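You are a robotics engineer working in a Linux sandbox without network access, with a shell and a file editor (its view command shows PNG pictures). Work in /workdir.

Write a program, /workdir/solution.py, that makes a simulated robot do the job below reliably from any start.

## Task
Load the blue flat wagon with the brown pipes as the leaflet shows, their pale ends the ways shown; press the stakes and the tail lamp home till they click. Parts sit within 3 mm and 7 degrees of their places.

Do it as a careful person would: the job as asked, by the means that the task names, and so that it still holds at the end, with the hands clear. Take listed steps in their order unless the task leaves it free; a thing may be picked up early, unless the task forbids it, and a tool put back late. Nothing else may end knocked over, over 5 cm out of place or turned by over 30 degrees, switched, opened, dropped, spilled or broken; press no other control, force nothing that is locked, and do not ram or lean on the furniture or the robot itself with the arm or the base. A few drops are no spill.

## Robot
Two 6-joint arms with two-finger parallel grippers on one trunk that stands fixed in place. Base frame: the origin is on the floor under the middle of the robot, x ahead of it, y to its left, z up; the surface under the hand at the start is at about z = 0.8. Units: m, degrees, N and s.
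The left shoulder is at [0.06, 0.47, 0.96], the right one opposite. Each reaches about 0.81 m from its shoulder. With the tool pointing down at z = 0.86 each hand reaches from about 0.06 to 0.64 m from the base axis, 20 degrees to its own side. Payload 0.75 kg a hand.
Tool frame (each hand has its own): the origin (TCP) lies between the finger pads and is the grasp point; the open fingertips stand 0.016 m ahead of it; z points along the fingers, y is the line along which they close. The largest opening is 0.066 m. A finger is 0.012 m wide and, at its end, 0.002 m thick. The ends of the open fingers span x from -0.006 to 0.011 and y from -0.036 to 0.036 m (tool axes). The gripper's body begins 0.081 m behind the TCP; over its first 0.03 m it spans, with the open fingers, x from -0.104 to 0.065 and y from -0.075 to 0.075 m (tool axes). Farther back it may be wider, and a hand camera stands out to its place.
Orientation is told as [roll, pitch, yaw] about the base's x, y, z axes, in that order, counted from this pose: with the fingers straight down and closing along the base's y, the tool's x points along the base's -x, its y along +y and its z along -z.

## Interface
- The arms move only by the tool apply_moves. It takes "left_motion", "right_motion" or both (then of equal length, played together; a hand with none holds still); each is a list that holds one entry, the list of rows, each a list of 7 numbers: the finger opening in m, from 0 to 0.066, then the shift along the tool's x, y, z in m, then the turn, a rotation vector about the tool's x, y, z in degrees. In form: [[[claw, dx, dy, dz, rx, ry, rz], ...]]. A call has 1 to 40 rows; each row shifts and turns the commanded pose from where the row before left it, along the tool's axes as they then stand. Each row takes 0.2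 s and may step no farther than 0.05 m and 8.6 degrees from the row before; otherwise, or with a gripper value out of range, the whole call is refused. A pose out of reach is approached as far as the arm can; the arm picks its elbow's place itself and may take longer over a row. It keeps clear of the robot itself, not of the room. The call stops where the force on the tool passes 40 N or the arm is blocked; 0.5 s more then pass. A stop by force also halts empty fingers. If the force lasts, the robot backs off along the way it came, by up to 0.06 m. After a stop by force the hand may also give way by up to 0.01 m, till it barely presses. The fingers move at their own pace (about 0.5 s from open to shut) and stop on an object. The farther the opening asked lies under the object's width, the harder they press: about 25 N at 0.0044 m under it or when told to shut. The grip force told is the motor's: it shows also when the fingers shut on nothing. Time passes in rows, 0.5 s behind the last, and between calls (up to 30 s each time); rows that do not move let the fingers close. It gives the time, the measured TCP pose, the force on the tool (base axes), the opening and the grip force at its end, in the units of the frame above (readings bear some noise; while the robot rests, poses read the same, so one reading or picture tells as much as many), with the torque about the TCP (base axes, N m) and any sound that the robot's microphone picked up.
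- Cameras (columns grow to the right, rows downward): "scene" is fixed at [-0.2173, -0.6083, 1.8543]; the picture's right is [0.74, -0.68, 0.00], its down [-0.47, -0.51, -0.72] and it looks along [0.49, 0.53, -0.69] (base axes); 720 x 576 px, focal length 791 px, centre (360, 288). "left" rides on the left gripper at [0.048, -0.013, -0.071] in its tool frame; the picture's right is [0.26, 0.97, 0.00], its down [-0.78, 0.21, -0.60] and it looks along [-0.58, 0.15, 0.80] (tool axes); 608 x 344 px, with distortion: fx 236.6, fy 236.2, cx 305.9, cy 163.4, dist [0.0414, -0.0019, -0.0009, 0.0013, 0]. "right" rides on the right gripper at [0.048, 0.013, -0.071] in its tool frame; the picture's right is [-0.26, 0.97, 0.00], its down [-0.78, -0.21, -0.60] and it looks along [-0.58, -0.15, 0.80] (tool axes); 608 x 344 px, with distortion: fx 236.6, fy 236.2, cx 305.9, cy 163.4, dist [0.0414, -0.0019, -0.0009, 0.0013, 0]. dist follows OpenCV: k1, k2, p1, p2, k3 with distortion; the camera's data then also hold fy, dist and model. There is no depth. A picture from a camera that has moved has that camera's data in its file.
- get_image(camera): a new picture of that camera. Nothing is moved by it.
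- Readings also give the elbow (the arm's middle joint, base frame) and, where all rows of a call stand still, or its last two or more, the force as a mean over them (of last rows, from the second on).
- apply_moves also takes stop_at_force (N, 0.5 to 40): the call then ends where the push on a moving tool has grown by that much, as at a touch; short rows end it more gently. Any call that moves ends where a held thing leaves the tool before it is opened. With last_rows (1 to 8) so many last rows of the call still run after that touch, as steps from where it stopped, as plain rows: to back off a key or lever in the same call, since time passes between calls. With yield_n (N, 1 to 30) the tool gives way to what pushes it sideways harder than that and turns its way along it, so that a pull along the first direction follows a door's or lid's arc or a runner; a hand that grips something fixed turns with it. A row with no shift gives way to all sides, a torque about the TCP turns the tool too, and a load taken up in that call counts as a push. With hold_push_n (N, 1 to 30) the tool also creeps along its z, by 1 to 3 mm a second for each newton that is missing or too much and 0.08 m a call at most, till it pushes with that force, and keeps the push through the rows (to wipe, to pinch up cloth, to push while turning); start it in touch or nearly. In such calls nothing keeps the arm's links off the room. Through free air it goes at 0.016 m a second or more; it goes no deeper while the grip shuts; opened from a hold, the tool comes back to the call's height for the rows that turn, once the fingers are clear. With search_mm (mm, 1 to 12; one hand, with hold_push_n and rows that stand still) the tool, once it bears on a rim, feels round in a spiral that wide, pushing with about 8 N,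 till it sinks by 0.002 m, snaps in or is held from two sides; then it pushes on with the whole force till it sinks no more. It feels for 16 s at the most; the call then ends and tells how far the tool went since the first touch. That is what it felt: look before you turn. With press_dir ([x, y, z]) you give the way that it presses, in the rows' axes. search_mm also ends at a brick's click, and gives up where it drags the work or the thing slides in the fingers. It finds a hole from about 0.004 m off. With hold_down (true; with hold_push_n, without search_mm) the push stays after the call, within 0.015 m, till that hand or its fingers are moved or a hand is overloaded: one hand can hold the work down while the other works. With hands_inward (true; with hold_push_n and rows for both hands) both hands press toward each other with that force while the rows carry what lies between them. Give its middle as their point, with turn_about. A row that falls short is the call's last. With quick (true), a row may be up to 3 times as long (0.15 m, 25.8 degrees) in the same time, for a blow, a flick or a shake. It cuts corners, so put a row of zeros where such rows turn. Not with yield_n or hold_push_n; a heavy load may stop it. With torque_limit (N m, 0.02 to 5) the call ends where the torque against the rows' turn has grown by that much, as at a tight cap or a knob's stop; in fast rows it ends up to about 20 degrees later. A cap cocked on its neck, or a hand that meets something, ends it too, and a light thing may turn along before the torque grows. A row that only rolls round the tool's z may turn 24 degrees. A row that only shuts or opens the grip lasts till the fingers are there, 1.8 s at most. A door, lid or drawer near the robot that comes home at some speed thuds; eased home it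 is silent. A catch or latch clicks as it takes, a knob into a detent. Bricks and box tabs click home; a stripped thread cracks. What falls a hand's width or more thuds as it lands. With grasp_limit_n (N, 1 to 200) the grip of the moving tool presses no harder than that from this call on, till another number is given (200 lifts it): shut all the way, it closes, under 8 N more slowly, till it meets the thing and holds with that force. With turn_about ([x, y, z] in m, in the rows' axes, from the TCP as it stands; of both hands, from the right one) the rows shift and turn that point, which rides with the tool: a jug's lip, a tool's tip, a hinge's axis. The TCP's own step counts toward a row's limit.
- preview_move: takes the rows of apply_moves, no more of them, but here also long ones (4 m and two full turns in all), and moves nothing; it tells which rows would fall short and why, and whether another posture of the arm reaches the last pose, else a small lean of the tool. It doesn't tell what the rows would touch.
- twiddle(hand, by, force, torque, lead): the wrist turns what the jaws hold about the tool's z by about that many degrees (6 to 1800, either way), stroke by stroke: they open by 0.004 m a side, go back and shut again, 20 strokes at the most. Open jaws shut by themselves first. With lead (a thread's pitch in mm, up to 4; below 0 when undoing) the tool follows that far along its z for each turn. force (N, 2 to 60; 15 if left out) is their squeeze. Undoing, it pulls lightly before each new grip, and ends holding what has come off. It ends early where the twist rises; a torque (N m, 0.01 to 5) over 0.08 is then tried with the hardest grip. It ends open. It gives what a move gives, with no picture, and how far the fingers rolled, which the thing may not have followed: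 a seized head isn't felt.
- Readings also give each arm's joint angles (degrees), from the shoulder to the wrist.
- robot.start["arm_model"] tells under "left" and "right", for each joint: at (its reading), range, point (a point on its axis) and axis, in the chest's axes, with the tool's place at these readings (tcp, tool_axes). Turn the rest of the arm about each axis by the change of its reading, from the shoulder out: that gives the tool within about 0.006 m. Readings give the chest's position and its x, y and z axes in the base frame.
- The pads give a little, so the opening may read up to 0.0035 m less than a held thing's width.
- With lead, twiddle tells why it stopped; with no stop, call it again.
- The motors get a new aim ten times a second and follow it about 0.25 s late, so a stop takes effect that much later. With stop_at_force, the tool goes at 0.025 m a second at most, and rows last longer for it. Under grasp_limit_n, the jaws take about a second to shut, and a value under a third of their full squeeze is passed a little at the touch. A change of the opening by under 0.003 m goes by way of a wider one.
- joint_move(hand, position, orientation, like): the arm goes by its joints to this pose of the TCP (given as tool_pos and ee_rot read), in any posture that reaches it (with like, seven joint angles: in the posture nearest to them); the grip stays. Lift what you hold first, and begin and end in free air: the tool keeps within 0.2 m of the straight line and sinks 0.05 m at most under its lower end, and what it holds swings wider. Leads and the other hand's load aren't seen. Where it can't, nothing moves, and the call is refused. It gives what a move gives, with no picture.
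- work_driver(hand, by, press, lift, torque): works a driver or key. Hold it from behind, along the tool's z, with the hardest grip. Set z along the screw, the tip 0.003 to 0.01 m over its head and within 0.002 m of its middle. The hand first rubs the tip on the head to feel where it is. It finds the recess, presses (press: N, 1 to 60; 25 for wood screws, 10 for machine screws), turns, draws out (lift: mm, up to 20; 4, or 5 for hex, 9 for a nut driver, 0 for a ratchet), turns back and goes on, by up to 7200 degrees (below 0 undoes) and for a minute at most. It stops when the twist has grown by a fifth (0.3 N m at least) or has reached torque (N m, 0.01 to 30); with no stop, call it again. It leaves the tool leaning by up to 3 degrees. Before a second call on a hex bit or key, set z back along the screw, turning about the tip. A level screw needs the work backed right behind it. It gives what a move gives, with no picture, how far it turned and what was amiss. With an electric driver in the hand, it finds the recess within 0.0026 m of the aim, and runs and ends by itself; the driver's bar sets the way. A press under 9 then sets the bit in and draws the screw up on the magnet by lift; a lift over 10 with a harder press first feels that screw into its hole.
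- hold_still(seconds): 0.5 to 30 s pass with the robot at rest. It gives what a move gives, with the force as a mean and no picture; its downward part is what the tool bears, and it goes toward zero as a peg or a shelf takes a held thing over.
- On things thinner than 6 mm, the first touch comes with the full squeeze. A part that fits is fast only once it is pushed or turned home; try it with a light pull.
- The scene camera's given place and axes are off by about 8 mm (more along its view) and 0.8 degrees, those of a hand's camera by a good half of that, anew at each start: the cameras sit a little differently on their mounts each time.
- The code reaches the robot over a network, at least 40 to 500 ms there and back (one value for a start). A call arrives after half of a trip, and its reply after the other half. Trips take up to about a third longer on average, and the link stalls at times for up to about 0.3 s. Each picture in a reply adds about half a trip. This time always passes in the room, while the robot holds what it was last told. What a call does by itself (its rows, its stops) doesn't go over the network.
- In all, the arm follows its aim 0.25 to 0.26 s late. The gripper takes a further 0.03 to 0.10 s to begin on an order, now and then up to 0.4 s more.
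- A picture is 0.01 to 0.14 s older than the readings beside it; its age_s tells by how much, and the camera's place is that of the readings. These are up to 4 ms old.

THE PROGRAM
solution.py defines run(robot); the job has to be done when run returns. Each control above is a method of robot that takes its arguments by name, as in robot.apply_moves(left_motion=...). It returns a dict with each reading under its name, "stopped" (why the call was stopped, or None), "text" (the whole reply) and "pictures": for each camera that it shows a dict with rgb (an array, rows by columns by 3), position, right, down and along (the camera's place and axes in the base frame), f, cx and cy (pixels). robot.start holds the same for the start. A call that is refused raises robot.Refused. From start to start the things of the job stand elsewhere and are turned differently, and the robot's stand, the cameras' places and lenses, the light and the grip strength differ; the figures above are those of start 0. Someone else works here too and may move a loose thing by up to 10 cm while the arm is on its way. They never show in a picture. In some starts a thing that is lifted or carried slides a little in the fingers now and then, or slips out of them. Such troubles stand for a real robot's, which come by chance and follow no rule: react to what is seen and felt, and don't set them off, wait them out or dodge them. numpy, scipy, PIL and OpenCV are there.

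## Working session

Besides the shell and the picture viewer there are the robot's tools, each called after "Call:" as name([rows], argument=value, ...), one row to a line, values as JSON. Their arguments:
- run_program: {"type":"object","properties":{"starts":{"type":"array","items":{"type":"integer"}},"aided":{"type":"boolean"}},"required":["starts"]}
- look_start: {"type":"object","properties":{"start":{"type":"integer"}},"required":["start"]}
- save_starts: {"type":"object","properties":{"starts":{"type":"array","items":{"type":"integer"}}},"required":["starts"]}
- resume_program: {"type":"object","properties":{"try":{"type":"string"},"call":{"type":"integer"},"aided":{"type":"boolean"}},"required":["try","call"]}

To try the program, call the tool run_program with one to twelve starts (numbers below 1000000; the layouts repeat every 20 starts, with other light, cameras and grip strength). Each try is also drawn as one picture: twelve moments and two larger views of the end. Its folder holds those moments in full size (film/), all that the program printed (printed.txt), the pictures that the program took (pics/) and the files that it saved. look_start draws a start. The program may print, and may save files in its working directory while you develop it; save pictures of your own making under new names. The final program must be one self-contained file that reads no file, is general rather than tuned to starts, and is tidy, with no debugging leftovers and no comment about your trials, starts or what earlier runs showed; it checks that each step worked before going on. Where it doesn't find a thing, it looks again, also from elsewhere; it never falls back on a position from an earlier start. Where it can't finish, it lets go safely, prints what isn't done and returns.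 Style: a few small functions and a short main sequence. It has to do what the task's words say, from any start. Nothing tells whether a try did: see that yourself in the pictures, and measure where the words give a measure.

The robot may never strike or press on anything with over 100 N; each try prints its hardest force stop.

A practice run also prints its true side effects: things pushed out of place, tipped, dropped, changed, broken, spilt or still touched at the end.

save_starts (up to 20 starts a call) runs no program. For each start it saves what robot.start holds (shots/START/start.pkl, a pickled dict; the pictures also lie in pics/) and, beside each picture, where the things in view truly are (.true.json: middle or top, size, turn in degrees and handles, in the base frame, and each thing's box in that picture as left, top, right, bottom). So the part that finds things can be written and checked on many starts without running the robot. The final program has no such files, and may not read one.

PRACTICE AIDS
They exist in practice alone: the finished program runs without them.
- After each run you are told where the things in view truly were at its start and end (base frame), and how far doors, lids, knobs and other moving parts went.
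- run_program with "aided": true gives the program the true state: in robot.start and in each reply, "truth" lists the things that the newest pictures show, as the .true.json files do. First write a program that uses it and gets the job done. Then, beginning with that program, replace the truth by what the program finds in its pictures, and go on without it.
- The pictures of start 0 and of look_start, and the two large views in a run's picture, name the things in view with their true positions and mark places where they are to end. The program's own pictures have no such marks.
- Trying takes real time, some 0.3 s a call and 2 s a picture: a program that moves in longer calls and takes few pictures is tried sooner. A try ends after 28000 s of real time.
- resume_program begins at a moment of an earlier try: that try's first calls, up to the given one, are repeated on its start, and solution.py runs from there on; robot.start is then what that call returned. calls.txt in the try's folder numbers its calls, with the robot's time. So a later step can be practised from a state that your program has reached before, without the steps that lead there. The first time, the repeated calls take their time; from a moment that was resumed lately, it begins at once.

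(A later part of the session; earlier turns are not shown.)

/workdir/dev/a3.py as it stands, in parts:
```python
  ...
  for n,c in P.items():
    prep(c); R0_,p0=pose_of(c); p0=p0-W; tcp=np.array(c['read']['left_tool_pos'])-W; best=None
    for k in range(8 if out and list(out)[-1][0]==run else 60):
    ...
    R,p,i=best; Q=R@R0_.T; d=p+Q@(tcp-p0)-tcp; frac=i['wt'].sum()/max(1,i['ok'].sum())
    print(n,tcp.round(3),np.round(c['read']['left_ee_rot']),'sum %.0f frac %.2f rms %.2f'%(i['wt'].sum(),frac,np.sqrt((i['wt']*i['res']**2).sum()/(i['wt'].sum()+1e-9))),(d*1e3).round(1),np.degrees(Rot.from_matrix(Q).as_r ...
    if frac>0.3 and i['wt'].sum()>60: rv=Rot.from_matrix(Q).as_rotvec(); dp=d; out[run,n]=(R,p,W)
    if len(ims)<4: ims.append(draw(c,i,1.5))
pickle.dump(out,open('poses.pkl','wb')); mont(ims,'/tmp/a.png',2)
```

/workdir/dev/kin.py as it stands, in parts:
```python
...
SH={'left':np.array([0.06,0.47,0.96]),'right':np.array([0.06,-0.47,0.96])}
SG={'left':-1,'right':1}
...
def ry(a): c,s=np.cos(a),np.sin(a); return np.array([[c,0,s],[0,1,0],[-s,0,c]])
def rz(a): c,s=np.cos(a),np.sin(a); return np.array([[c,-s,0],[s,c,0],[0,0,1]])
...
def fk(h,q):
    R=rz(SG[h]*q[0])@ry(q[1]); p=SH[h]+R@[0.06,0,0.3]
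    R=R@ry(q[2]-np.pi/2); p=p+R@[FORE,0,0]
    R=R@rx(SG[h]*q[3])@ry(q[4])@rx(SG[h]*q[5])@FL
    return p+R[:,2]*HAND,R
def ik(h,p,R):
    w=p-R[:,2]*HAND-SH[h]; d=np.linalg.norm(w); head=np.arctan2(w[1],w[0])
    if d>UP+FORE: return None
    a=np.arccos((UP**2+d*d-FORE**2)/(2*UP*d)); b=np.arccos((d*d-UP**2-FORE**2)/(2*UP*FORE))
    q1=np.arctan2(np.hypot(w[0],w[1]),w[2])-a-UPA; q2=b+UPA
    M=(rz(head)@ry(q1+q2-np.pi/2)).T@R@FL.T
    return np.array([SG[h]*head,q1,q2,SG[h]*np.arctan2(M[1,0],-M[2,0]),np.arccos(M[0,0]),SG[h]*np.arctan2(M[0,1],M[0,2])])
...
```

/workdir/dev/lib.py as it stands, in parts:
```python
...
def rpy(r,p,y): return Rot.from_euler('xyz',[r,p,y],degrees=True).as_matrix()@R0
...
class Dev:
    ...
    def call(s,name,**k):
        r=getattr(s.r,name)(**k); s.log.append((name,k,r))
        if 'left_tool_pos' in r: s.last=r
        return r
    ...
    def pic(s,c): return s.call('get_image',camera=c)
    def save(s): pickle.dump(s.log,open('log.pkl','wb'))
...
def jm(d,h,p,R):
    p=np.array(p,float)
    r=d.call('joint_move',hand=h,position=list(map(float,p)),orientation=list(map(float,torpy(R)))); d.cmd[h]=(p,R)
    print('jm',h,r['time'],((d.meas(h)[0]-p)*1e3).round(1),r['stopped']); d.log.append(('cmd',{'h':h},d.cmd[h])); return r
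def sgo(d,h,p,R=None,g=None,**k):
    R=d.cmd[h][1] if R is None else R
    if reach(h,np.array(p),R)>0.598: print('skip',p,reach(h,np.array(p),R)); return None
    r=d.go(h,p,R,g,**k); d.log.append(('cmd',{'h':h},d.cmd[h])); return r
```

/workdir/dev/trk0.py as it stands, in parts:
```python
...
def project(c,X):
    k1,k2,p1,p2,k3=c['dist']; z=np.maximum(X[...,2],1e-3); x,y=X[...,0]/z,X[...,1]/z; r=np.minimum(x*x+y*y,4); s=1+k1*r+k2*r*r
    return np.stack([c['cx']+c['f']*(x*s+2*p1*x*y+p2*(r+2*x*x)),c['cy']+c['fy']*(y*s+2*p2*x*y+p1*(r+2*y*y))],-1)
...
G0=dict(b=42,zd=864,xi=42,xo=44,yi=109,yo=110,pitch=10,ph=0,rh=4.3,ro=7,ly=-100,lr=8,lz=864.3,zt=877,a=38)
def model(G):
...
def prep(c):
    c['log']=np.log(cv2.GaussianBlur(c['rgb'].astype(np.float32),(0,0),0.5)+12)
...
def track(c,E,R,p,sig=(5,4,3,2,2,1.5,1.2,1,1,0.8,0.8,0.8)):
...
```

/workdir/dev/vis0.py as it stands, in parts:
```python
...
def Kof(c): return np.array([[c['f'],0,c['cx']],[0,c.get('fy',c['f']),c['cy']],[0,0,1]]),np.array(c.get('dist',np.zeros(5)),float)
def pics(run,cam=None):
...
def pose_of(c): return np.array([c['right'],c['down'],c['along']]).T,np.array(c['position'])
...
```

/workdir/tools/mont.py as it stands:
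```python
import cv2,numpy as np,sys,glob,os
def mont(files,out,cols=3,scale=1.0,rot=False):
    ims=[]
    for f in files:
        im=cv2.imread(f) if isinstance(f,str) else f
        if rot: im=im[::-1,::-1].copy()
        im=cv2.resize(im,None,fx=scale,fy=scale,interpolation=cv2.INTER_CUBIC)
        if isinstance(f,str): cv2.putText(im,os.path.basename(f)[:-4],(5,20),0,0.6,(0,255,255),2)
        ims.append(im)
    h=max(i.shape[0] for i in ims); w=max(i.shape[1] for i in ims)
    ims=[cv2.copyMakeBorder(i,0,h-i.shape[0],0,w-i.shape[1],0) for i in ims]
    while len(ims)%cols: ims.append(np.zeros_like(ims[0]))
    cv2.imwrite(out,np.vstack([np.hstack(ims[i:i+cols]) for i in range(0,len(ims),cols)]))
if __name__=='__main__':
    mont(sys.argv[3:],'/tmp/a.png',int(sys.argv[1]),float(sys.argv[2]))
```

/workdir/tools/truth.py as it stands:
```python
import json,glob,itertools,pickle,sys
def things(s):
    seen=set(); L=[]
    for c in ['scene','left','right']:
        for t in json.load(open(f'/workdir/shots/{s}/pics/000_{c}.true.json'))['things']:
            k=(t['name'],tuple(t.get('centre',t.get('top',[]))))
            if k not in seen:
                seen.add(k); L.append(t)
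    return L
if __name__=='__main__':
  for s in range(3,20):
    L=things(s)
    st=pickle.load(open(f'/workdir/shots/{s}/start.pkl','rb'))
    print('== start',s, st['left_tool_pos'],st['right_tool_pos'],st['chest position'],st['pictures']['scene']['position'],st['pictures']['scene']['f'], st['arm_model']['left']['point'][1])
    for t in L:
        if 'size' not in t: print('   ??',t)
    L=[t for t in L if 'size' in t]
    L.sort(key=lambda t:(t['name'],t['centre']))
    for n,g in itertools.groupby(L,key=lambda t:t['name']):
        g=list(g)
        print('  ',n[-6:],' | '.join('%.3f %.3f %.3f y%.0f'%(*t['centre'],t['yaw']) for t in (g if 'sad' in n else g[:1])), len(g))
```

View /tmp/a.png

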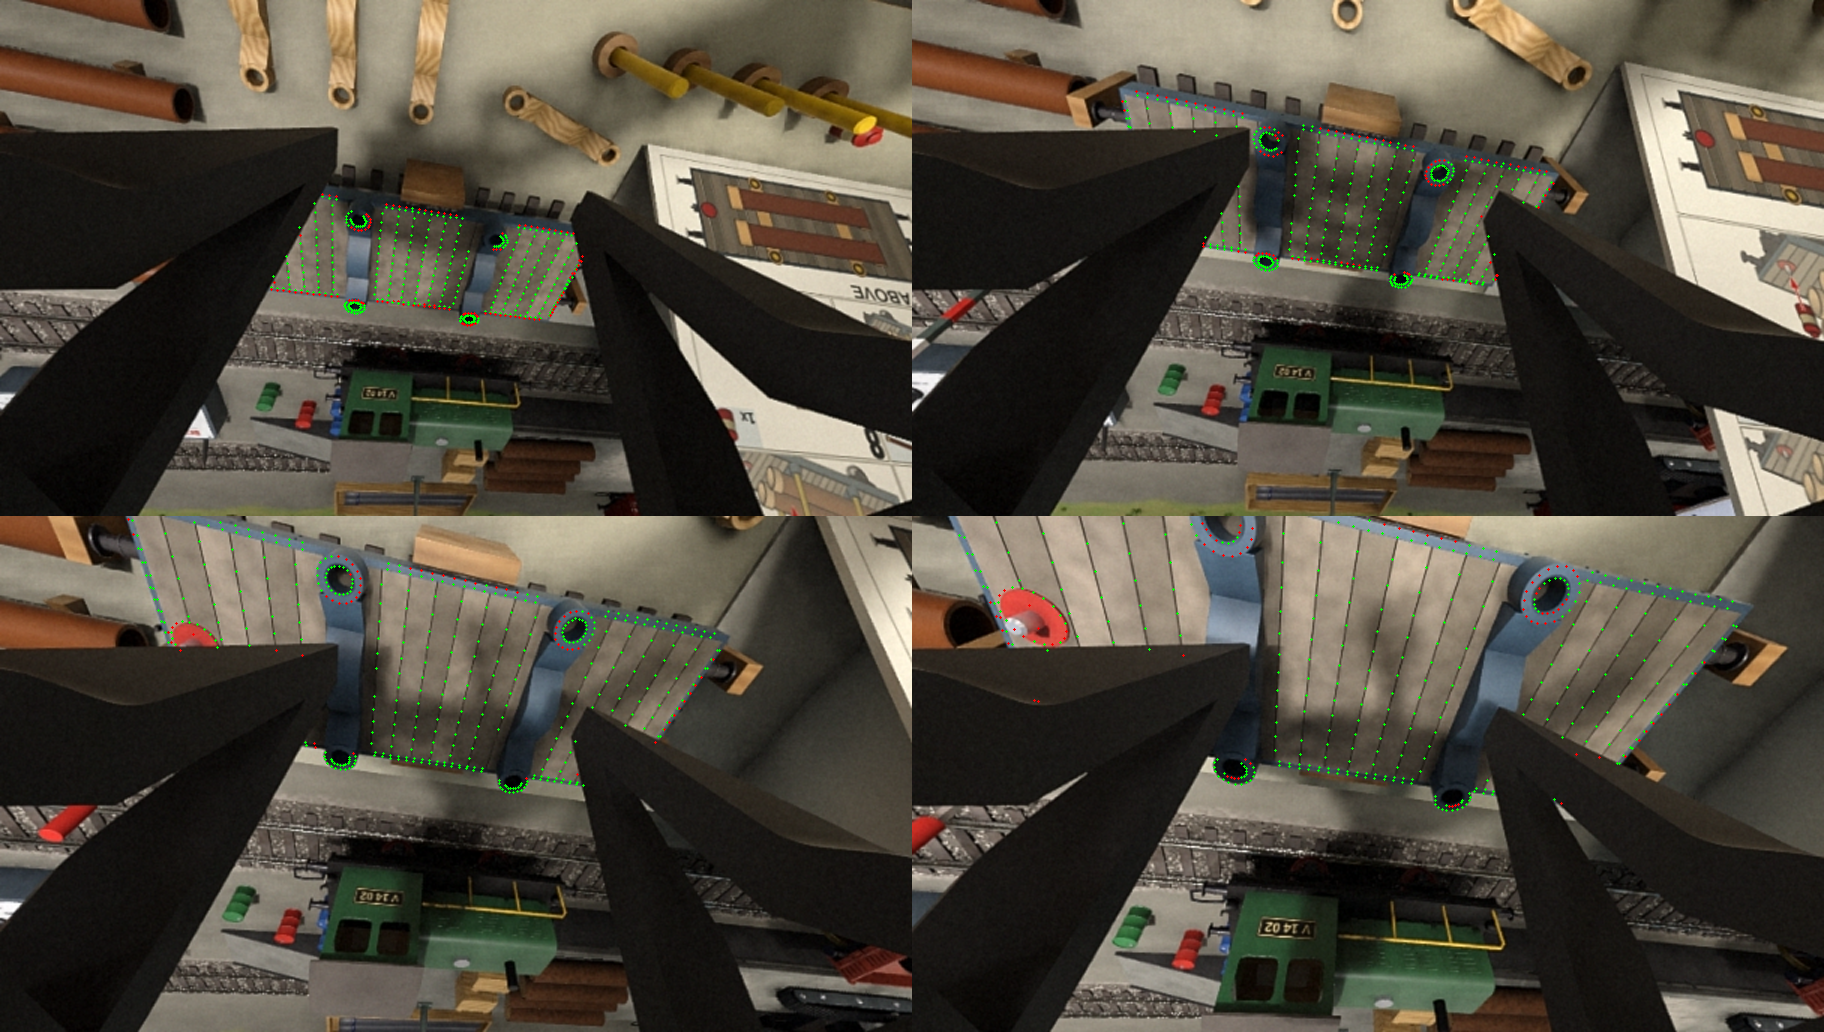

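```bash
cd /workdir/dev; cat > a4.py <<'E'
from trk0 import *
out=pickle.load(open('poses.pkl','rb')); PP={r:pics(r,'left') for r in {k[0] for k in out}}; runs=sorted(PP)
G=dict(G0); free=['b','zd','xi','xo','yi','yo','ph','rh','ro','ly','lr','lz','a']; intr={r:np.zeros(4) for r in runs}
base=dict(next(iter(PP[runs[0]].values())))
def cam(r,c,x): return dict(c,f=base['f']+x[0],fy=base['fy']+x[0],cx=base['cx']+x[1],cy=base['cy']+x[2],dist=base['dist']+[x[3]*0.01,0,0,0,0])
for k in out: prep(PP[k[0]][k[1]])
import sys; INTR=int(sys.argv[1])
for it in range(10):
    E=model(G); dE=[model(dict(G,**{f:G[f]+0.01})) for f in free]; nf=len(free)+8; H=np.eye(nf)*1e-2; g=np.zeros(nf); tot=0; rr=[]
    if not INTR: H[len(free):,len(free):]+=np.eye(8)*1e9
    for (r,n),(R,p,W) in out.items():
        c=cam(r,PP[r][n],intr[r]); R,p,i=track(c,E,R,p,(1.2,1,1,0.8,0.8)); out[r,n]=(R,p,W)
        if i['wt'].sum()<130: continue
        tot+=i['wt'].sum(); u=project(c,(E[:,:3]-p)@R); A=np.zeros((len(E),nf)); rr.append(np.sqrt((i['wt']*i['res']**2).sum()/i['wt'].sum()))
        for j,e in enumerate(dE): A[:,j]=((project(c,(e[:,:3]-p)@R)-u)*i['n']).sum(1)/0.01
        for j in range(4): A[:,len(free)+4*runs.index(r)+j]=((project(cam(r,c,intr[r]+np.eye(4)[j]*.01),(E[:,:3]-p)@R)-u)*i['n']).sum(1)/0.01
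        w=i['wt'][:,None]; J=i['J']; A=A-J@np.linalg.solve(i['H'],J.T@(w*A)); H+=A.T@(w*A); g+=A.T@(i['wt']*i['res'])
    dx=np.linalg.solve(H,g)
    for f,d in zip(free,dx): G[f]+=d
    for j,r in enumerate(runs): intr[r]+=dx[len(free)+4*j:len(free)+4*j+4]
print(round(tot),np.mean(rr).round(3),{k:round(float(v),2) for k,v in G.items()},{k:v.round(2) for k,v in intr.items()})
pickle.dump((out,G),open(f'poses{INTR}.pkl','wb'))
E
python3 a4.py 0 & python3 a4.py 1; wait
```

```text
19333 0.473 {'b': 41.76, 'zd': 865.36, 'xi': 41.4, 'xo': 44.41, 'yi': 108.29, 'yo': 111.08, 'pitch': 10.0, 'ph': -0.03, 'rh': 3.94, 'ro': 7.57, 'ly': -98.97, 'lr': 7.99, 'lz': 866.08, 'zt': 877.0, 'a': 37.73} {'004_start19': array([-2.19, -0.66, -1.74, -0.22]), '004_start3': array([-5.13, -0.68, -3.  , -0.5 ])}
19982 0.459 {'b': 41.83, 'zd': 865.37, 'xi': 41.42, 'xo': 44.47, 'yi': 108.25, 'yo': 111.09, 'pitch': 10.0, 'ph': -0.06, 'rh': 3.94, 'ro': 7.61, 'ly': -98.85, 'lr': 7.96, 'lz': 866.24, 'zt': 877.0, 'a': 37.83} {'004_start19': array([ 0., -0., -0., -0.]), '004_start3': array([-0., -0.,  0., -0.])}
```

```bash
cd /workdir/dev; cat > a5.py <<'E'
from trk0 import *
from scipy.optimize import least_squares
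out,G=pickle.load(open('poses0.pkl','rb')); PP={r:pics(r,'left') for r in {k[0] for k in out}}
E=model(G)
MR=np.array([[0.2555,0.9668,0.0005],[-0.776,0.2055,-0.5963],[-0.577,0.152,0.8025]]).T; MR=Rot.from_matrix(MR).as_matrix(); MP=np.array([0.0481,-0.0128,-0.0702])
def tool_of(c):
    R,p=pose_of(c); R=Rot.from_matrix(R).as_matrix()@MR.T; return p-R@MP,R
def grav(h,q):
    def U(q):
        R=rz(SG[h]*q[0])@ry(q[1]); e=R@[0.06,0,0.3]; p,T=fk(h,q); w=p-T[:,2]*HAND-SH[h]
        return 0.8*e[2]/2+0.9*(e[2]+w[2])/2+0.9*(w+T[:,2]*0.08)[2]
    return np.array([-(U(q+1e-5*np.eye(6)[i])-U(q))/1e-5 for i in range(6)])*9.81
for run in sorted(PP):
    D=[]
    for (r,n),(R,p,W) in out.items():
        if r!=run: continue
        c=PP[r][n]; prep(c); R,p,i=track(c,E,R,p,(1,0.8))
        if i['wt'].sum()<100 or i['wt'].sum()/i['ok'].sum()<0.48: continue
        q=ik('left',*tool_of(c)); D.append((n,q,grav('left',q),R,p+W,np.linalg.cholesky(i['H']/20).T))
    def pred(x,q,g):
        p,R=fk('left',q+x[:6]+np.r_[0,x[12:16],0]*g); return R@Rot.from_rotvec(x[9:12]).as_matrix()@MR,p+R@(MP+x[6:9])+x[16:19]
    def errs(x):
        o=[]
        for n,q,g,R,p,L in D:
            Rp,pp=pred(x,q,g); o.append(np.r_[p-pp,Rot.from_matrix(R@Rp.T).as_rotvec()])
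        return np.array(o)
    for name,sg in [('offs',[.05]*6+[.004]*3+[.007]*3+[1e-6]*4+[1e-6]*3),('offs+base',[.05]*6+[.004]*3+[.007]*3+[1e-6]*4+[2e-2]*3),('offs+grav',[.05]*6+[.004]*3+[.007]*3+[2e-2]*4+[1e-6]*3),('all',[.05]*6+[.004]*3+[.007]*3+[2e-2]*4+[2e-2]*3)]:
        s=least_squares(lambda x:np.r_[np.concatenate([d[5]@e for d,e in zip(D,errs(x))]),x/sg*0.5],np.zeros(19),loss='soft_l1',x_scale=0.01); x=s.x; e=errs(x)
        et=np.array([ee[:3]+np.cross(ee[3:],d[3][:,2]*0.1) for d,ee in zip(D,e)])
        print(run,name,len(D),'cost %.0f'%s.cost,'rms at tool',(et.std(0)*1e3).round(2),np.degrees(e[:,3:].std(0)).round(2))
        print('    q',np.degrees(x[:6]).round(2),'mount',(x[6:9]*1e3).round(1),np.degrees(x[9:12]).round(2),'k',np.degrees(x[12:16]).round(2),'base',(x[16:]*1e3).round(1))
    print([(d[0],*(a*1e3).round(1).tolist()) for d,a in zip(D,et) if np.abs(a).max()>0.0006])
E
python3 a5.py
```

```text
004_start19 offs 34 cost 39 rms at tool [0.86 0.29 0.6 ] [0.2  0.28 0.06]
    q [-1.39 -0.72 -0.07  3.79  0.67 -1.43] mount [-0.4  3.6 14.1] [ 1.28 -0.74  0.  ] k [ 0.  0.  0. -0.] base [-0.  0.  0.]
004_start19 offs+base 34 cost 24 rms at tool [0.51 0.27 0.57] [0.09 0.15 0.05]
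    q [-1.29 -0.54 -0.34  4.01  0.32 -1.34] mount [-1.   2.2 14. ] [ 0.79 -0.59  0.01] k [ 0.  0. -0.  0.] base [-1.3  3.6  0.1]
004_start19 offs+grav 34 cost 33 rms at tool [0.95 0.36 0.49] [0.17 0.19 0.05]
    q [-1.49 -2.02  0.45  3.94  0.27 -1.54] mount [-1.2  2.3 16.3] [ 0.79 -0.47  0.01] k [ 0.09  0.01  0.84 -0.17] base [-0.  0. -0.]
004_start19 all 34 cost 23 rms at tool [0.54 0.28 0.54] [0.11 0.16 0.05]
    q [-1.28 -0.83 -0.13  4.01  0.16 -1.34] mount [-1.3  2.  13.1] [ 0.74 -0.48  0.01] k [ 0.02 -0.01 -0.53 -0.04] base [-1.3  3.6 -1. ]
[(4, 1.3, 0.5, 0.9), (7, 1.0, 0.5, 0.5), (13, -0.1, 0.4, 0.8), (42, 0.6, 0.2, 0.6), (49, 1.3, -0.1, 1.3), (52, 1.6, -0.6, 0.4), (61, 2.7, -0.7, -1.5), (67, 0.7, 0.5, -0.1), (76, 0.7, 0.2, -0.2), (81, 0.6, 0.4, -0.2), (90, 0.7, 0.3, -0.2), (94, 1.2, 0.3, -0.1), (99, 1.0, 0.6, -0.2), (104, 0.8, 0.5, -0.1), (108, 0.9, 0.5, -0.2), (114, 0.9, 0.0, 0.5), (119, 0.7, 0.0, 0.8), (123, 1.0, 0.2, 0.8), (128, 1.2, -0.1, 1.0), (132, 0.9, 0.3, 0.4), (137, 0.9, 0.0, 0.1), (141, 1.1, 0.2, 1.2), (146, 0.7, 0.0, 0.4), (150, 1.3, 0.0, 0.6), (154, 1.3, 0.3, 0.7)]
004_start3 offs 39 cost 35 rms at tool [0.46 0.39 0.39] [0.15 0.26 0.06]
    q [ 1.12  0.   -0.19 -2.3  -0.37 -1.85] mount [-3.8  1.9  1. ] [ 0.45 -0.01  0.03] k [0. 0. 0. 0.] base [-0.  0. -0.]
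004_start3 offs+base 39 cost 13 rms at tool [0.23 0.15 0.37] [0.08 0.18 0.06]
    q [ 0.96  0.02 -0.2  -2.27 -0.85 -1.87] mount [-4.7  0.9 -1.8] [0.06 0.2  0.04] k [ 0. -0.  0. -0.] base [-2.7  1.1 -2.6]
004_start3 offs+grav 39 cost 29 rms at tool [0.43 0.37 0.41] [0.14 0.24 0.07]
    q [ 1.14 -0.32 -0.39 -2.34 -0.32 -1.83] mount [-4.1  1.7  2.5] [0.4  0.07 0.03] k [0.01 0.07 1.79 0.91] base [-0.  0. -0.]
004_start3 all 39 cost 13 rms at tool [0.23 0.15 0.37] [0.08 0.18 0.06]
    q [ 0.96 -0.08 -0.06 -2.28 -0.83 -1.87] mount [-4.7  0.9 -0.5] [0.06 0.23 0.04] k [ 0.01 -0.03  0.55  0.25] base [-2.7  0.9 -1.5]
[(29, -0.6, -0.2, 0.7), (50, 0.3, -0.0, 0.7), (59, -0.5, 0.2, -1.0), (113, 0.3, -0.3, 0.9), (122, 0.2, -0.0, 1.1), (136, -0.2, -0.1, 0.9)]
```

```bash
cd /workdir; ls -l --time-style=full-iso runs/004_start3/{solution.py,log.pkl,film.png} runs/004_start19/{solution.py,log.pkl,film.png} | cut -c30-
cat > dev/e3.py <<'E'
def run(robot):
    d=Dev(robot)
    try:
        jm(d,'right',[0.25,-0.25,1.05],rpy(0,0,0))
        jm(d,'left',[0.25,0.2,1.05],rpy(0,0,0))
        sgo(d,'left',[0.35,0.33,1.0],rpy(0,-30,0))
        for g in [0.066,0.045,0.022,0.008,0.0]:
            sgo(d,'left',[0.35,0.33,1.0],g=g); d.call('hold_still',seconds=0.5); d.pic('left')
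        sgo(d,'left',[0.3,0.08,1.08],rpy(0,0,0),g=0.022)
        sgo(d,'right',[0.3,-0.07,1.07],rpy(54,0,90)); d.pic('right')
        sgo(d,'left',[0.3,0.08,1.08],rpy(0,0,-45)); d.pic('right')
        sgo(d,'left',[0.3,0.08,1.08],rpy(0,0,-90)); d.pic('right')
        sgo(d,'left',[0.3,0.08,1.08],rpy(0,0,-90),g=0.066); d.pic('right')
        sgo(d,'left',[0.3,0.08,1.08],rpy(-60,0,-90),g=0.022); d.pic('right'); d.pic('left'); d.pic('scene')
    finally: d.save()
E
cat dev/lib.py dev/e3.py > solution.py
```

```text
0534 1970-01-01 00:00:00.000000000 +0000 runs/004_start19/film.png
2283 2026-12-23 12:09:41.064404911 +0000 runs/004_start19/log.pkl
5442 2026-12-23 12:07:26.026583358 +0000 runs/004_start19/solution.py
8895 1970-01-01 00:00:00.000000000 +0000 runs/004_start3/film.png
1589 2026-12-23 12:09:31.920404474 +0000 runs/004_start3/log.pkl
5442 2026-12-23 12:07:25.441570836 +0000 runs/004_start3/solution.py
```

Call:
run_program(starts=[3])

```text
start 3: the program ran to its end; ended at 24 s after 29 calls; force stops 0; side effects: none; picture: runs/005_start3/film.png
truly, at the start (base frame, m): brown pipe middle [0.28, -0.13, 0.83], turned -90.0 degrees; brown pipe middle [0.327, -0.13, 0.83], turned -90.0 degrees; wooden saddle middle [0.346, 0.174, 0.82], turned 163.0 degrees; wooden saddle middle [0.314, 0.08, 0.82], turned -90.0 degrees; brown pipe middle [0.374, -0.13, 0.83], turned -90.0 degrees; brown pipe middle [0.421, -0.13, 0.83], turned -90.0 degrees; wooden saddle middle [0.314, 0.032, 0.82], turned -90.0 degrees; wooden saddle middle [0.314, -0.016, 0.82], turned -90.0 degrees; brown pipe middle [0.468, -0.13, 0.83], turned -90.0 degrees; brown pipe middle [0.515, -0.13, 0.83], turned -90.0 degrees; yellow stake middle [0.3, 0.325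, 0.854], turned -90.0 degrees; yellow stake middle [0.3, 0.279, 0.854], turned -90.0 degrees; yellow stake middle [0.3, 0.233, 0.854], turned -90.0 degrees; yellow stake middle [0.3, 0.187, 0.854], turned -90.0 degrees; red tail lamp middle [0.314, 0.362, 0.826], turned -169.0 degrees; blue flat wagon first wheelset middle [0.442, 0.161, 0.837], turned to -0.0 degrees (shut 0.0, open 360.0)
truly, at the end (base frame, m): brown pipe middle [0.28, -0.13, 0.83], turned -90.0 degrees; brown pipe middle [0.327, -0.13, 0.83], turned -90.0 degrees; wooden saddle middle [0.346, 0.174, 0.82], turned 163.0 degrees; wooden saddle middle [0.314, 0.08, 0.82], turned -90.0 degrees; brown pipe middle [0.374, -0.13, 0.83], turned -90.0 degrees; brown pipe middle [0.421, -0.13, 0.83], turned -90.0 degrees; wooden saddle middle [0.314, 0.032, 0.82], turned -90.0 degrees; wooden saddle middle [0.314, -0.016, 0.82], turned -90.0 degrees; brown pipe middle [0.468, -0.13, 0.83], turned -90.0 degrees; brown pipe middle [0.515, -0.13, 0.83], turned -90.0 degrees; yellow stake middle [0.3, 0.325, 0.854], turned -90.0 degrees; yellow stake middle [0.3, 0.279, 0.854], turned -90.0 degrees; yellow stake middle [0.3, 0.233, 0.854], turned -90.0 degrees; yellow stake middle [0.3, 0.187, 0.854], turned -90.0 degrees; red tail lamp middle [0.314, 0.362, 0.826], turned -169.0 degrees; blue flat wagon middle [0.442, 0.096, 0.855], turned -90.0 degrees
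truly, parts that move: blue flat wagon first wheelset turns from 0 (shut) to 360 (open) degrees: -0 at the start, -0 to -0 on the way, -0 at the end
jm right 1.9 [-0.7  2.1 -5.4] None
jm left 3.0 [ 1.8 -0.3 -7.3] None
left t 4.7 cmd [0.35 0.33 1.  ] [  0. -30.   0.] err [-1.7 -1.8 -6.2] [0.3 1.4 0.2] F [1.8, -2.8, 0.4] w 0.066 None
left t 5.7 cmd [0.35 0.33 1.  ] [  0. -30.   0.] err [-1.5 -1.6 -6.2] [ 0.4  1.3 -0. ] F [2.6, -3.2, -0.1] w 0.066 None
left t 7.8 cmd [0.35 0.33 1.  ] [  0. -30.   0.] err [-0.9 -0.2 -6.7] [ 0.9  1.  -0.2] F [2.9, -1.9, 0.4] w 0.045 None
left t 9.9 cmd [0.35 0.33 1.  ] [  0. -30.   0.] err [-1.1 -0.2 -6.2] [ 0.7  0.8 -0.2] F [2.2, -1.6, 1.3] w 0.0221 None
left t 12.0 cmd [0.35 0.33 1.  ] [  0. -30.   0.] err [-2.2 -0.8 -7. ] [ 0.4  1.1 -0.4] F [1.4, -0.9, -0.7] w 0.0081 None
left t 14.1 cmd [0.35 0.33 1.  ] [  0. -30.   0.] err [-2.4  0.4 -6.9] [ 0.6  1.2 -0.1] F [-0.5, -0.8, -0.5] w 0.0 None
left t 17.5 cmd [0.3  0.08 1.08] [0. 0. 0.] err [ 1.5  3.5 -8.5] [ 1.3  0.4 -0.1] F [-2.2, 4.1, -1.8] w 0.0221 None
skip [0.3, -0.07, 1.07] 0.6106987639475148
left t 19.8 cmd [0.3  0.08 1.08] [  0.   0. -45.] err [ 1.9  1.  -8.4] [1.  0.4 0.8] F [0.3, 1.5, 0.1] w 0.0221 None
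left t 22.0 cmd [0.3  0.08 1.08] [  0.   0. -90.] err [ 1.6  1.1 -8.9] [1.  0.5 0.6] F [-0.4, 1.7, -1.0] w 0.0221 None
left t 23.6 cmd [0.3  0.08 1.08] [  0.   0. -90.] err [ 1.7  1.2 -8.9] [1.1 0.5 0.5] F [0.6, -0.9, 0.5] w 0.0658 None
skip [0.3, 0.08, 1.08] 0.6090630682492258
```

```bash
cd /workdir; cat > dev/e3.py <<'E'
def run(robot):
    d=Dev(robot)
    try:
        jm(d,'right',[0.25,-0.25,1.05],rpy(0,0,0))
        jm(d,'left',[0.25,0.2,1.05],rpy(0,0,0))
        sgo(d,'left',[0.3,0.1,1.04],rpy(0,0,0),g=0.022)
        sgo(d,'right',[0.3,-0.07,1.02],rpy(0,-54,90)); d.pic('right')
        sgo(d,'left',[0.3,0.1,1.04],rpy(0,0,-45)); d.pic('right')
        sgo(d,'left',[0.3,0.1,1.04],rpy(0,0,-90)); d.pic('right')
        sgo(d,'left',[0.3,0.1,1.04],rpy(0,0,-90),g=0.066); d.pic('right')
        sgo(d,'left',[0.3,0.1,1.04],rpy(0,-60,-90),g=0.022); d.pic('right'); d.pic('left'); d.pic('scene')
    finally: d.save()
E
cat dev/lib.py dev/e3.py > solution.py; cd runs/005_start3/pics; python3 /workdir/tools/mont.py 2 1.4 $(ls *_left.png | sed -n 2,7p)
```

```text
(no output)
```

View /tmp/a.png

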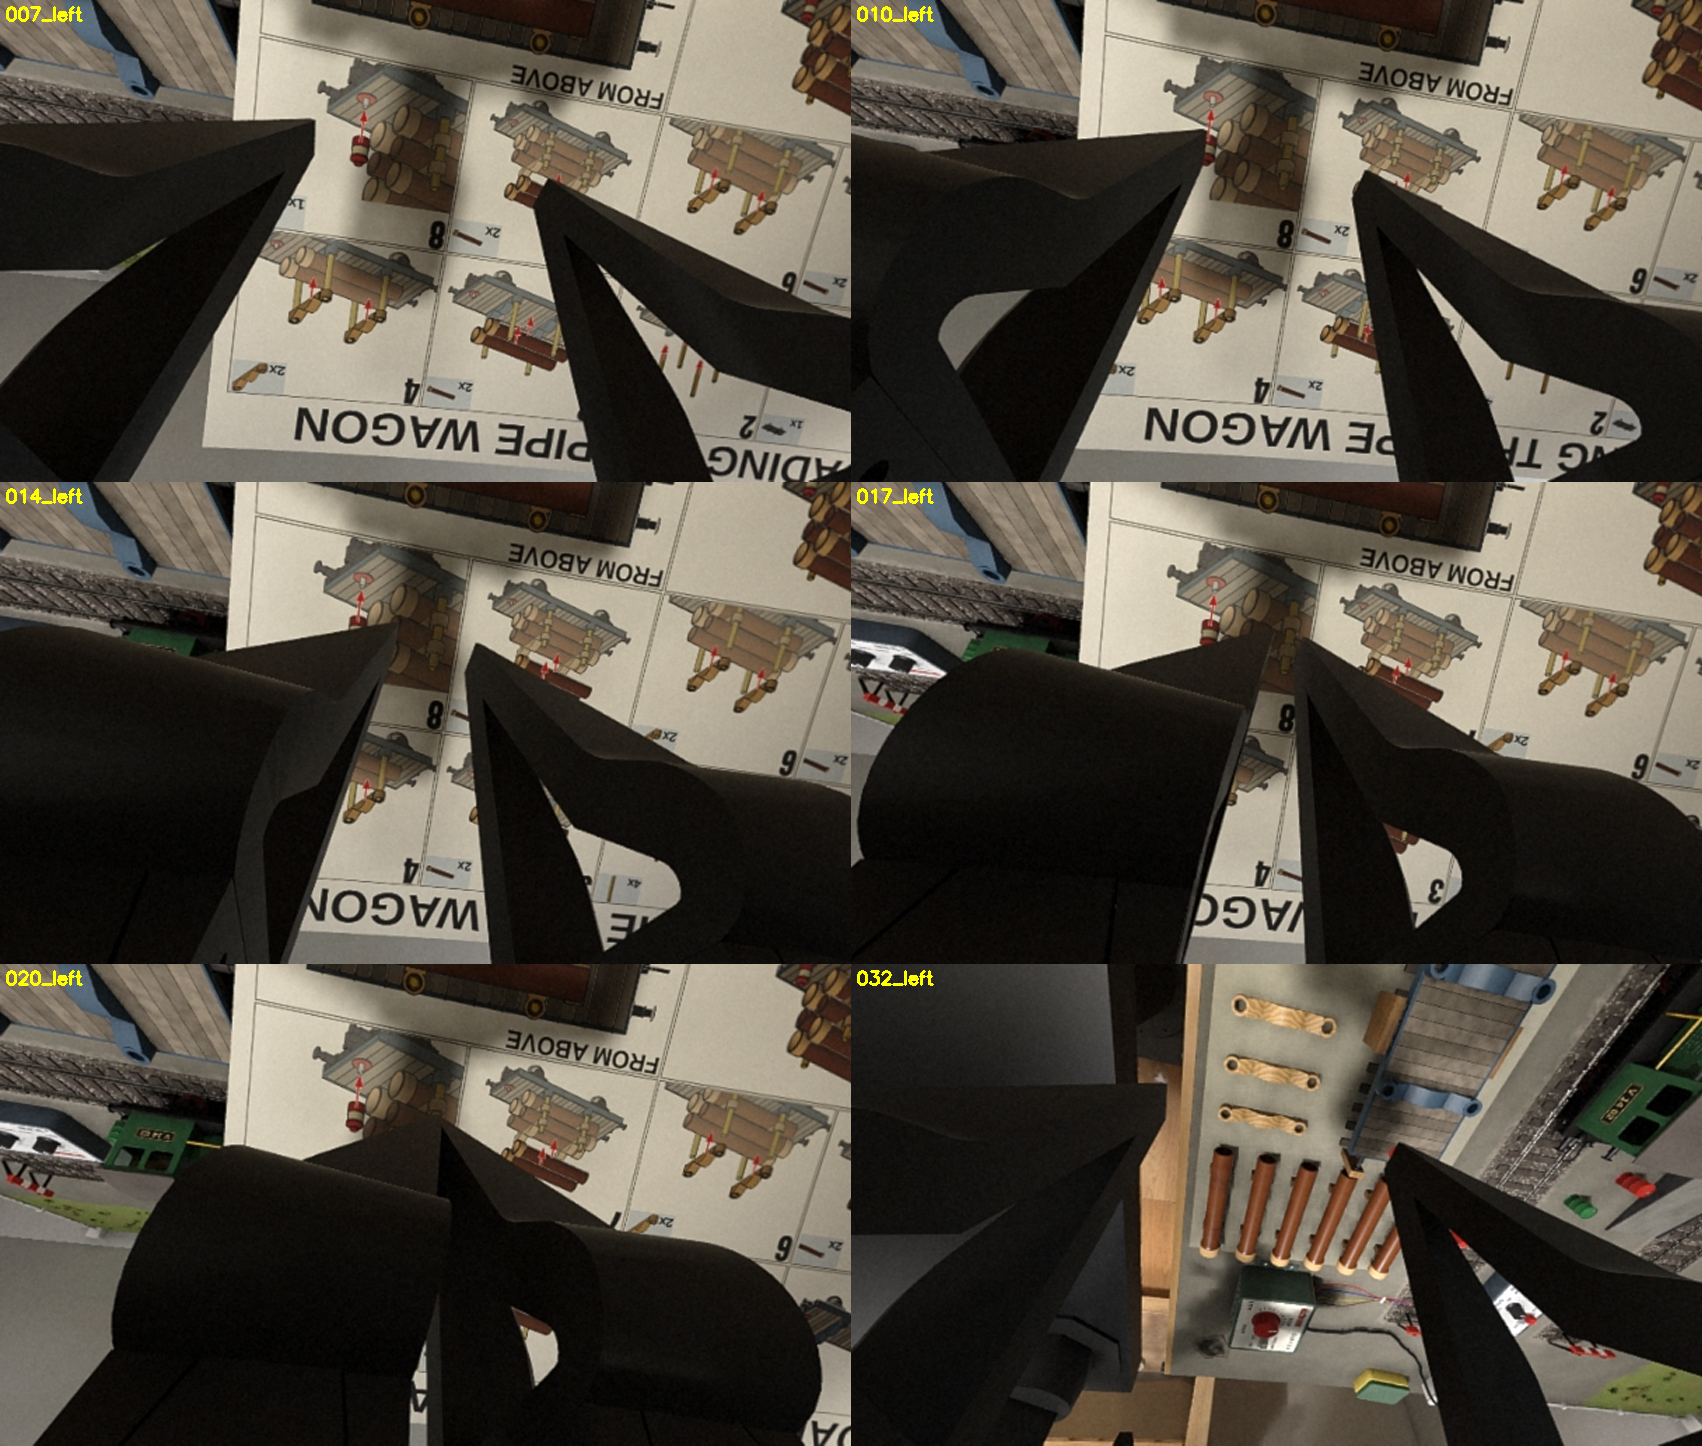

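Call:
run_program(starts=[3], aided=true)

```text
start 3: the program ran to its end; ended at 17 s after 15 calls; force stops 0; side effects: none; picture: runs/006_start3/film.png
truly, at the start (base frame, m): brown pipe middle [0.28, -0.13, 0.83], turned -90.0 degrees; brown pipe middle [0.327, -0.13, 0.83], turned -90.0 degrees; wooden saddle middle [0.346, 0.174, 0.82], turned 163.0 degrees; wooden saddle middle [0.314, 0.08, 0.82], turned -90.0 degrees; brown pipe middle [0.374, -0.13, 0.83], turned -90.0 degrees; brown pipe middle [0.421, -0.13, 0.83], turned -90.0 degrees; wooden saddle middle [0.314, 0.032, 0.82], turned -90.0 degrees; wooden saddle middle [0.314, -0.016, 0.82], turned -90.0 degrees; brown pipe middle [0.468, -0.13, 0.83], turned -90.0 degrees; brown pipe middle [0.515, -0.13, 0.83], turned -90.0 degrees; yellow stake middle [0.3, 0.325, 0.854], turned -90.0 degrees; yellow stake middle [0.3, 0.279, 0.854], turned -90.0 degrees; yellow stake middle [0.3, 0.233, 0.854], turned -90.0 degrees; yellow stake middle [0.3, 0.187, 0.854], turned -90.0 degrees; red tail lamp middle [0.314, 0.362, 0.826], turned -169.0 degrees; blue flat wagon first wheelset middle [0.442, 0.161, 0.837], turned to -0.0 degrees (shut 0.0, open 360.0)
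truly, at the end (base frame, m): brown pipe middle [0.28, -0.13, 0.83], turned -90.0 degrees; brown pipe middle [0.327, -0.13, 0.83], turned -90.0 degrees; wooden saddle middle [0.346, 0.174, 0.82], turned 163.0 degrees; wooden saddle middle [0.314, 0.08, 0.82], turned -90.0 degrees; brown pipe middle [0.374, -0.13, 0.83], turned -90.0 degrees; brown pipe middle [0.421, -0.13, 0.83], turned -90.0 degrees; wooden saddle middle [0.314, 0.032, 0.82], turned -90.0 degrees; wooden saddle middle [0.314, -0.016, 0.82], turned -90.0 degrees; brown pipe middle [0.468, -0.13, 0.83], turned -90.0 degrees; brown pipe middle [0.515, -0.13, 0.83], turned -90.0 degrees; yellow stake middle [0.3, 0.325, 0.854], turned -90.0 degrees; yellow stake middle [0.3, 0.279, 0.854], turned -90.0 degrees; yellow stake middle [0.3, 0.233, 0.854], turned -90.0 degrees; yellow stake middle [0.3, 0.187, 0.854], turned -90.0 degrees; red tail lamp middle [0.314, 0.362, 0.826], turned -169.0 degrees; blue flat wagon middle [0.442, 0.096, 0.855], turned -90.0 degrees
truly, parts that move: blue flat wagon first wheelset turns from 0 (shut) to 360 (open) degrees: -0 at the start, -0 to -0 on the way, -0 at the end
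jm right 1.9 [-0.7  2.1 -5.4] None
jm left 3.0 [ 1.8 -0.3 -7.3] None
left t 4.3 cmd [0.3  0.1  1.04] [0. 0. 0.] err [ 0.   4.3 -7.9] [ 1.2  0.6 -0. ] F [-2.8, 3.7, -1.7] w 0.0216 None
right t 8.6 cmd [ 0.3  -0.07  1.02] [  0. -54.  90.] err [-4.  -1.8 -9.4] [-1.1  0.8  0. ] F [-3.1, -2.8, -0.3] w 0.066 None
left t 10.9 cmd [0.3  0.1  1.04] [  0.   0. -45.] err [-0.2  2.6 -7.8] [1.2 0.8 0.6] F [-2.3, 4.4, -0.8] w 0.0216 None
left t 13.2 cmd [0.3  0.1  1.04] [  0.   0. -90.] err [ 0.1  1.6 -7.8] [1.  0.8 0.5] F [-0.9, 0.6, 0.2] w 0.0216 None
left t 14.4 cmd [0.3  0.1  1.04] [  0.   0. -90.] err [-0.1  1.9 -7.8] [1.1 0.8 0.2] F [-1.0, 2.9, -0.5] w 0.0658 None
left t 17.1 cmd [0.3  0.1  1.04] [ -0. -60. -90.] err [ -1.3  -1.2 -12.2] [ 1.4  0.9 -0.5] F [2.9, -2.7, -0.4] w 0.0216 None
```

```bash
cd /workdir/runs/006_start3/pics; python3 -c "
import sys,glob,cv2,numpy as np; sys.path.insert(0,'/workdir/tools'); from mont import mont
fs=sorted(glob.glob('*_right.png'))[1:]+sorted(glob.glob('*_scene.png'))[1:]; print(fs)
ims=[(255*(cv2.imread(f)/255)**0.55).astype(np.uint8) for f in fs]; ims[-1]=ims[-1][:344,100:708]
mont(ims,'/tmp/a.png',2,1.4)"
```

```text
['006_right.png', '008_right.png', '010_right.png', '013_right.png', '015_right.png', '017_scene.png']
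```

View /tmp/a.png

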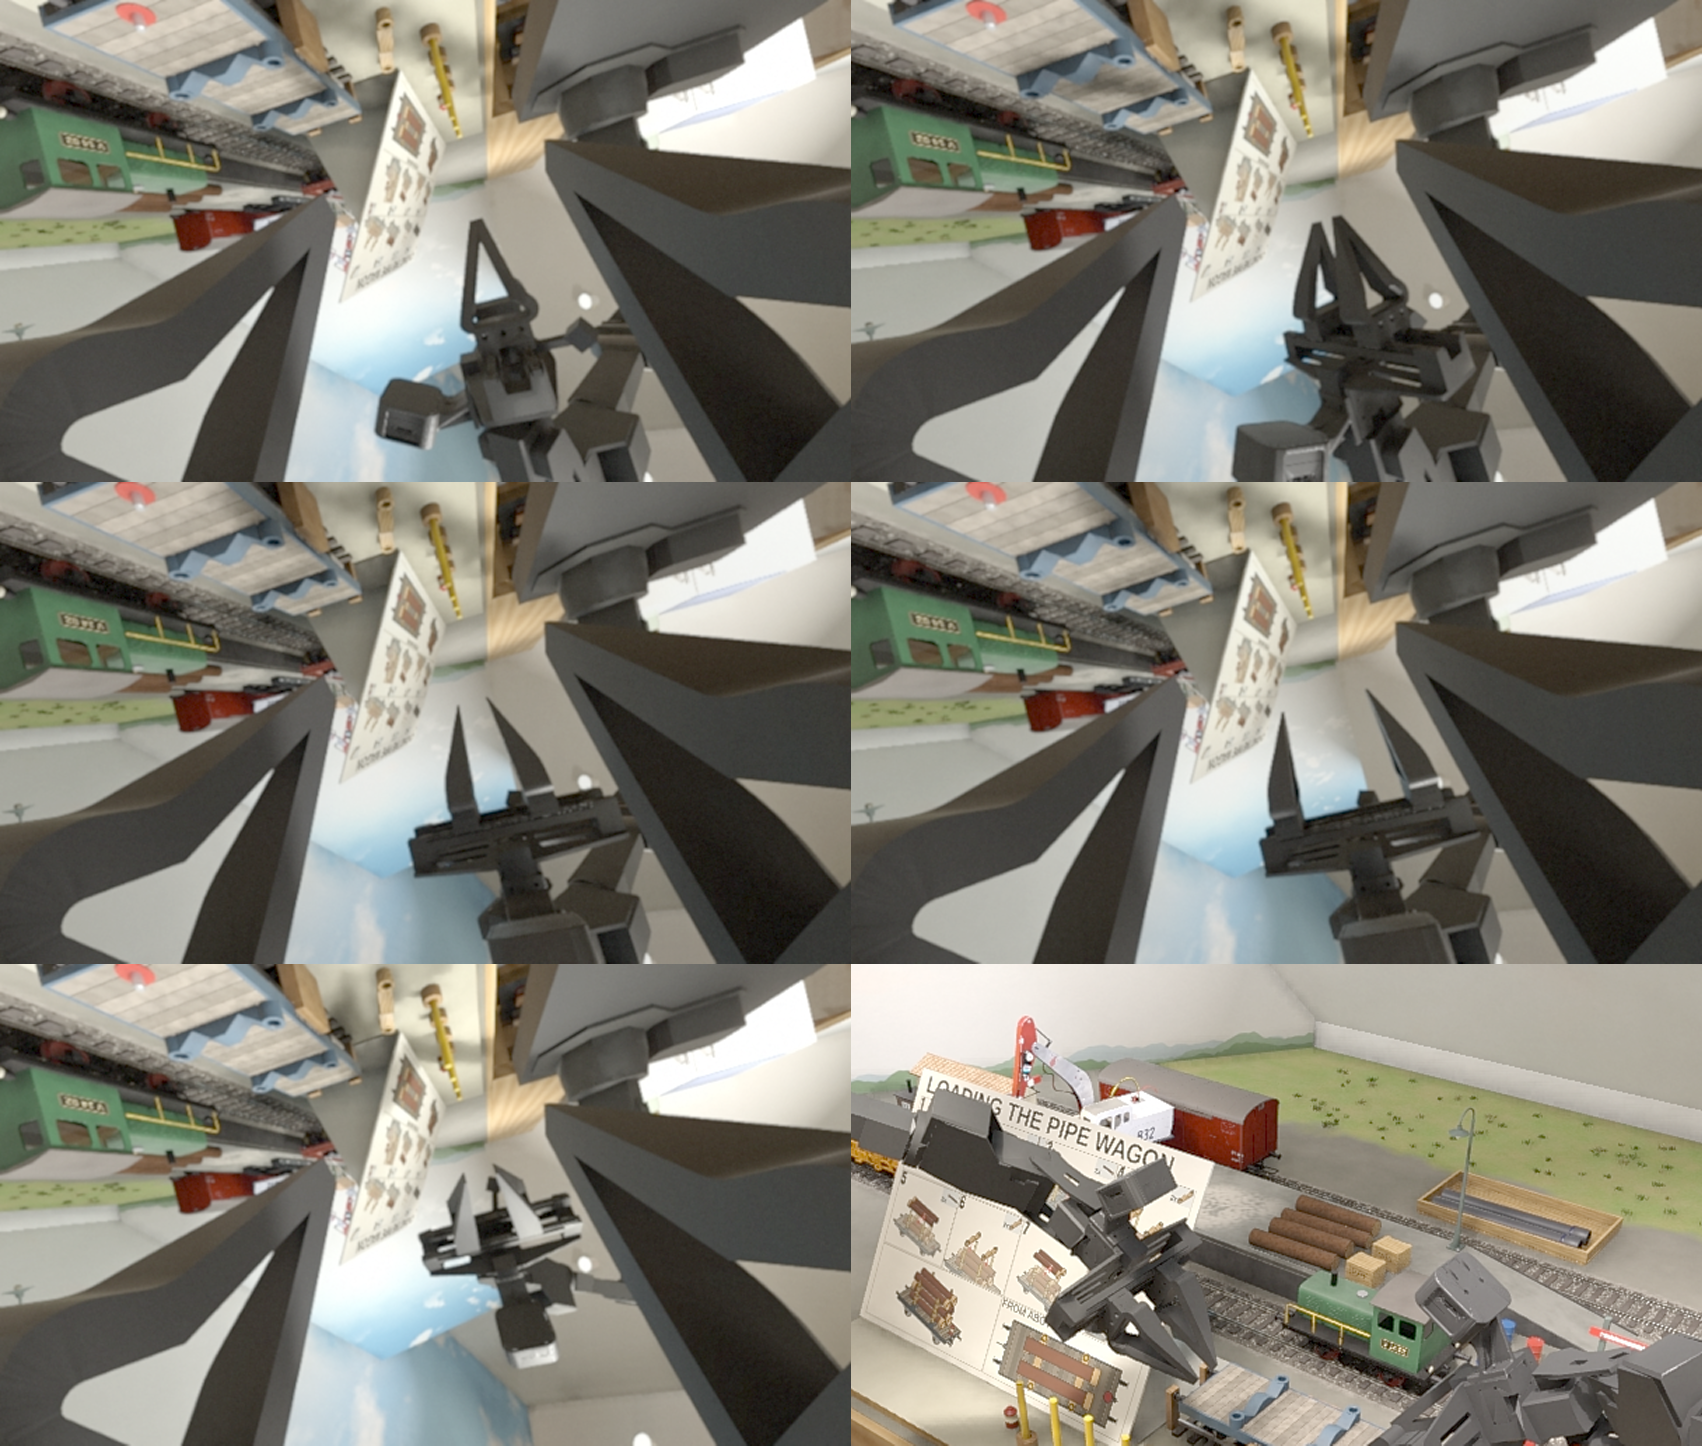

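```bash
cd /workdir/dev; cat > a6.py <<'E'
from trk0 import *
P=pics('006_start3','right'); ims=[]
for n,ax in [(6,0),(13,1),(10,1)]:
    c=P[n]; r=c['read']; pt=np.array(r['left_tool_pos']); Rt=rpy(*r['left_ee_rot']); R,p=pose_of(c)
    a,z=np.meshgrid(np.arange(-0.12,0.1,0.0004),np.arange(-0.2,0.04,0.0004))
    X=np.zeros(a.shape+(3,)); X[...,ax]=a; X[...,2]=z
    if ax==0: X[...,1]=-0.013
    uv=project(c,(X@Rt.T+pt-p)@R).astype(np.float32)
    im=cv2.remap((255*(c['rgb'][:,:,::-1]/255)**0.5).astype(np.uint8),uv[...,0],uv[...,1],cv2.INTER_CUBIC)
    for k in range(-12,10,2): cv2.line(im,(300+k*25,0),(300+k*25,600),(0,200,200) if k else (0,0,255)); cv2.putText(im,str(k*10),(300+k*25,595),0,0.4,(0,0,255))
    for k in range(-20,4,2): cv2.line(im,(0,500+k*25),(600,500+k*25),(0,200,200) if k else (0,0,255)); cv2.putText(im,str(k*10),(0,500+k*25),0,0.4,(0,0,255))
    ims.append(im)
cv2.imwrite('/tmp/a.png',np.hstack(ims))
# triangulate finger corners from own pictures (1.4x montage coordinates)
P=pics('005_start3','left'); c=P[7]; K,D=Kof(c)
MR=Rot.from_matrix(np.array([[0.2555,0.9668,0.0005],[-0.776,0.2055,-0.5963],[-0.577,0.152,0.8025]]).T).as_matrix()
print({n:P[n]['read']['left_width'] for n in P})
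ims=[]
for n in (7,10,14):
    im=(255*(P[n]['rgb'][70:170,200:420,::-1]/255)**0.5).astype(np.uint8); ims.append(cv2.resize(im,None,fx=6,fy=6,interpolation=cv2.INTER_CUBIC))
cv2.imwrite('/tmp/b.png',np.vstack(ims))
E
python3 a6.py
```

```text
{7: 0.066, 10: 0.045, 14: 0.0221, 17: 0.0081, 20: 0.0, 32: 0.0658}
```

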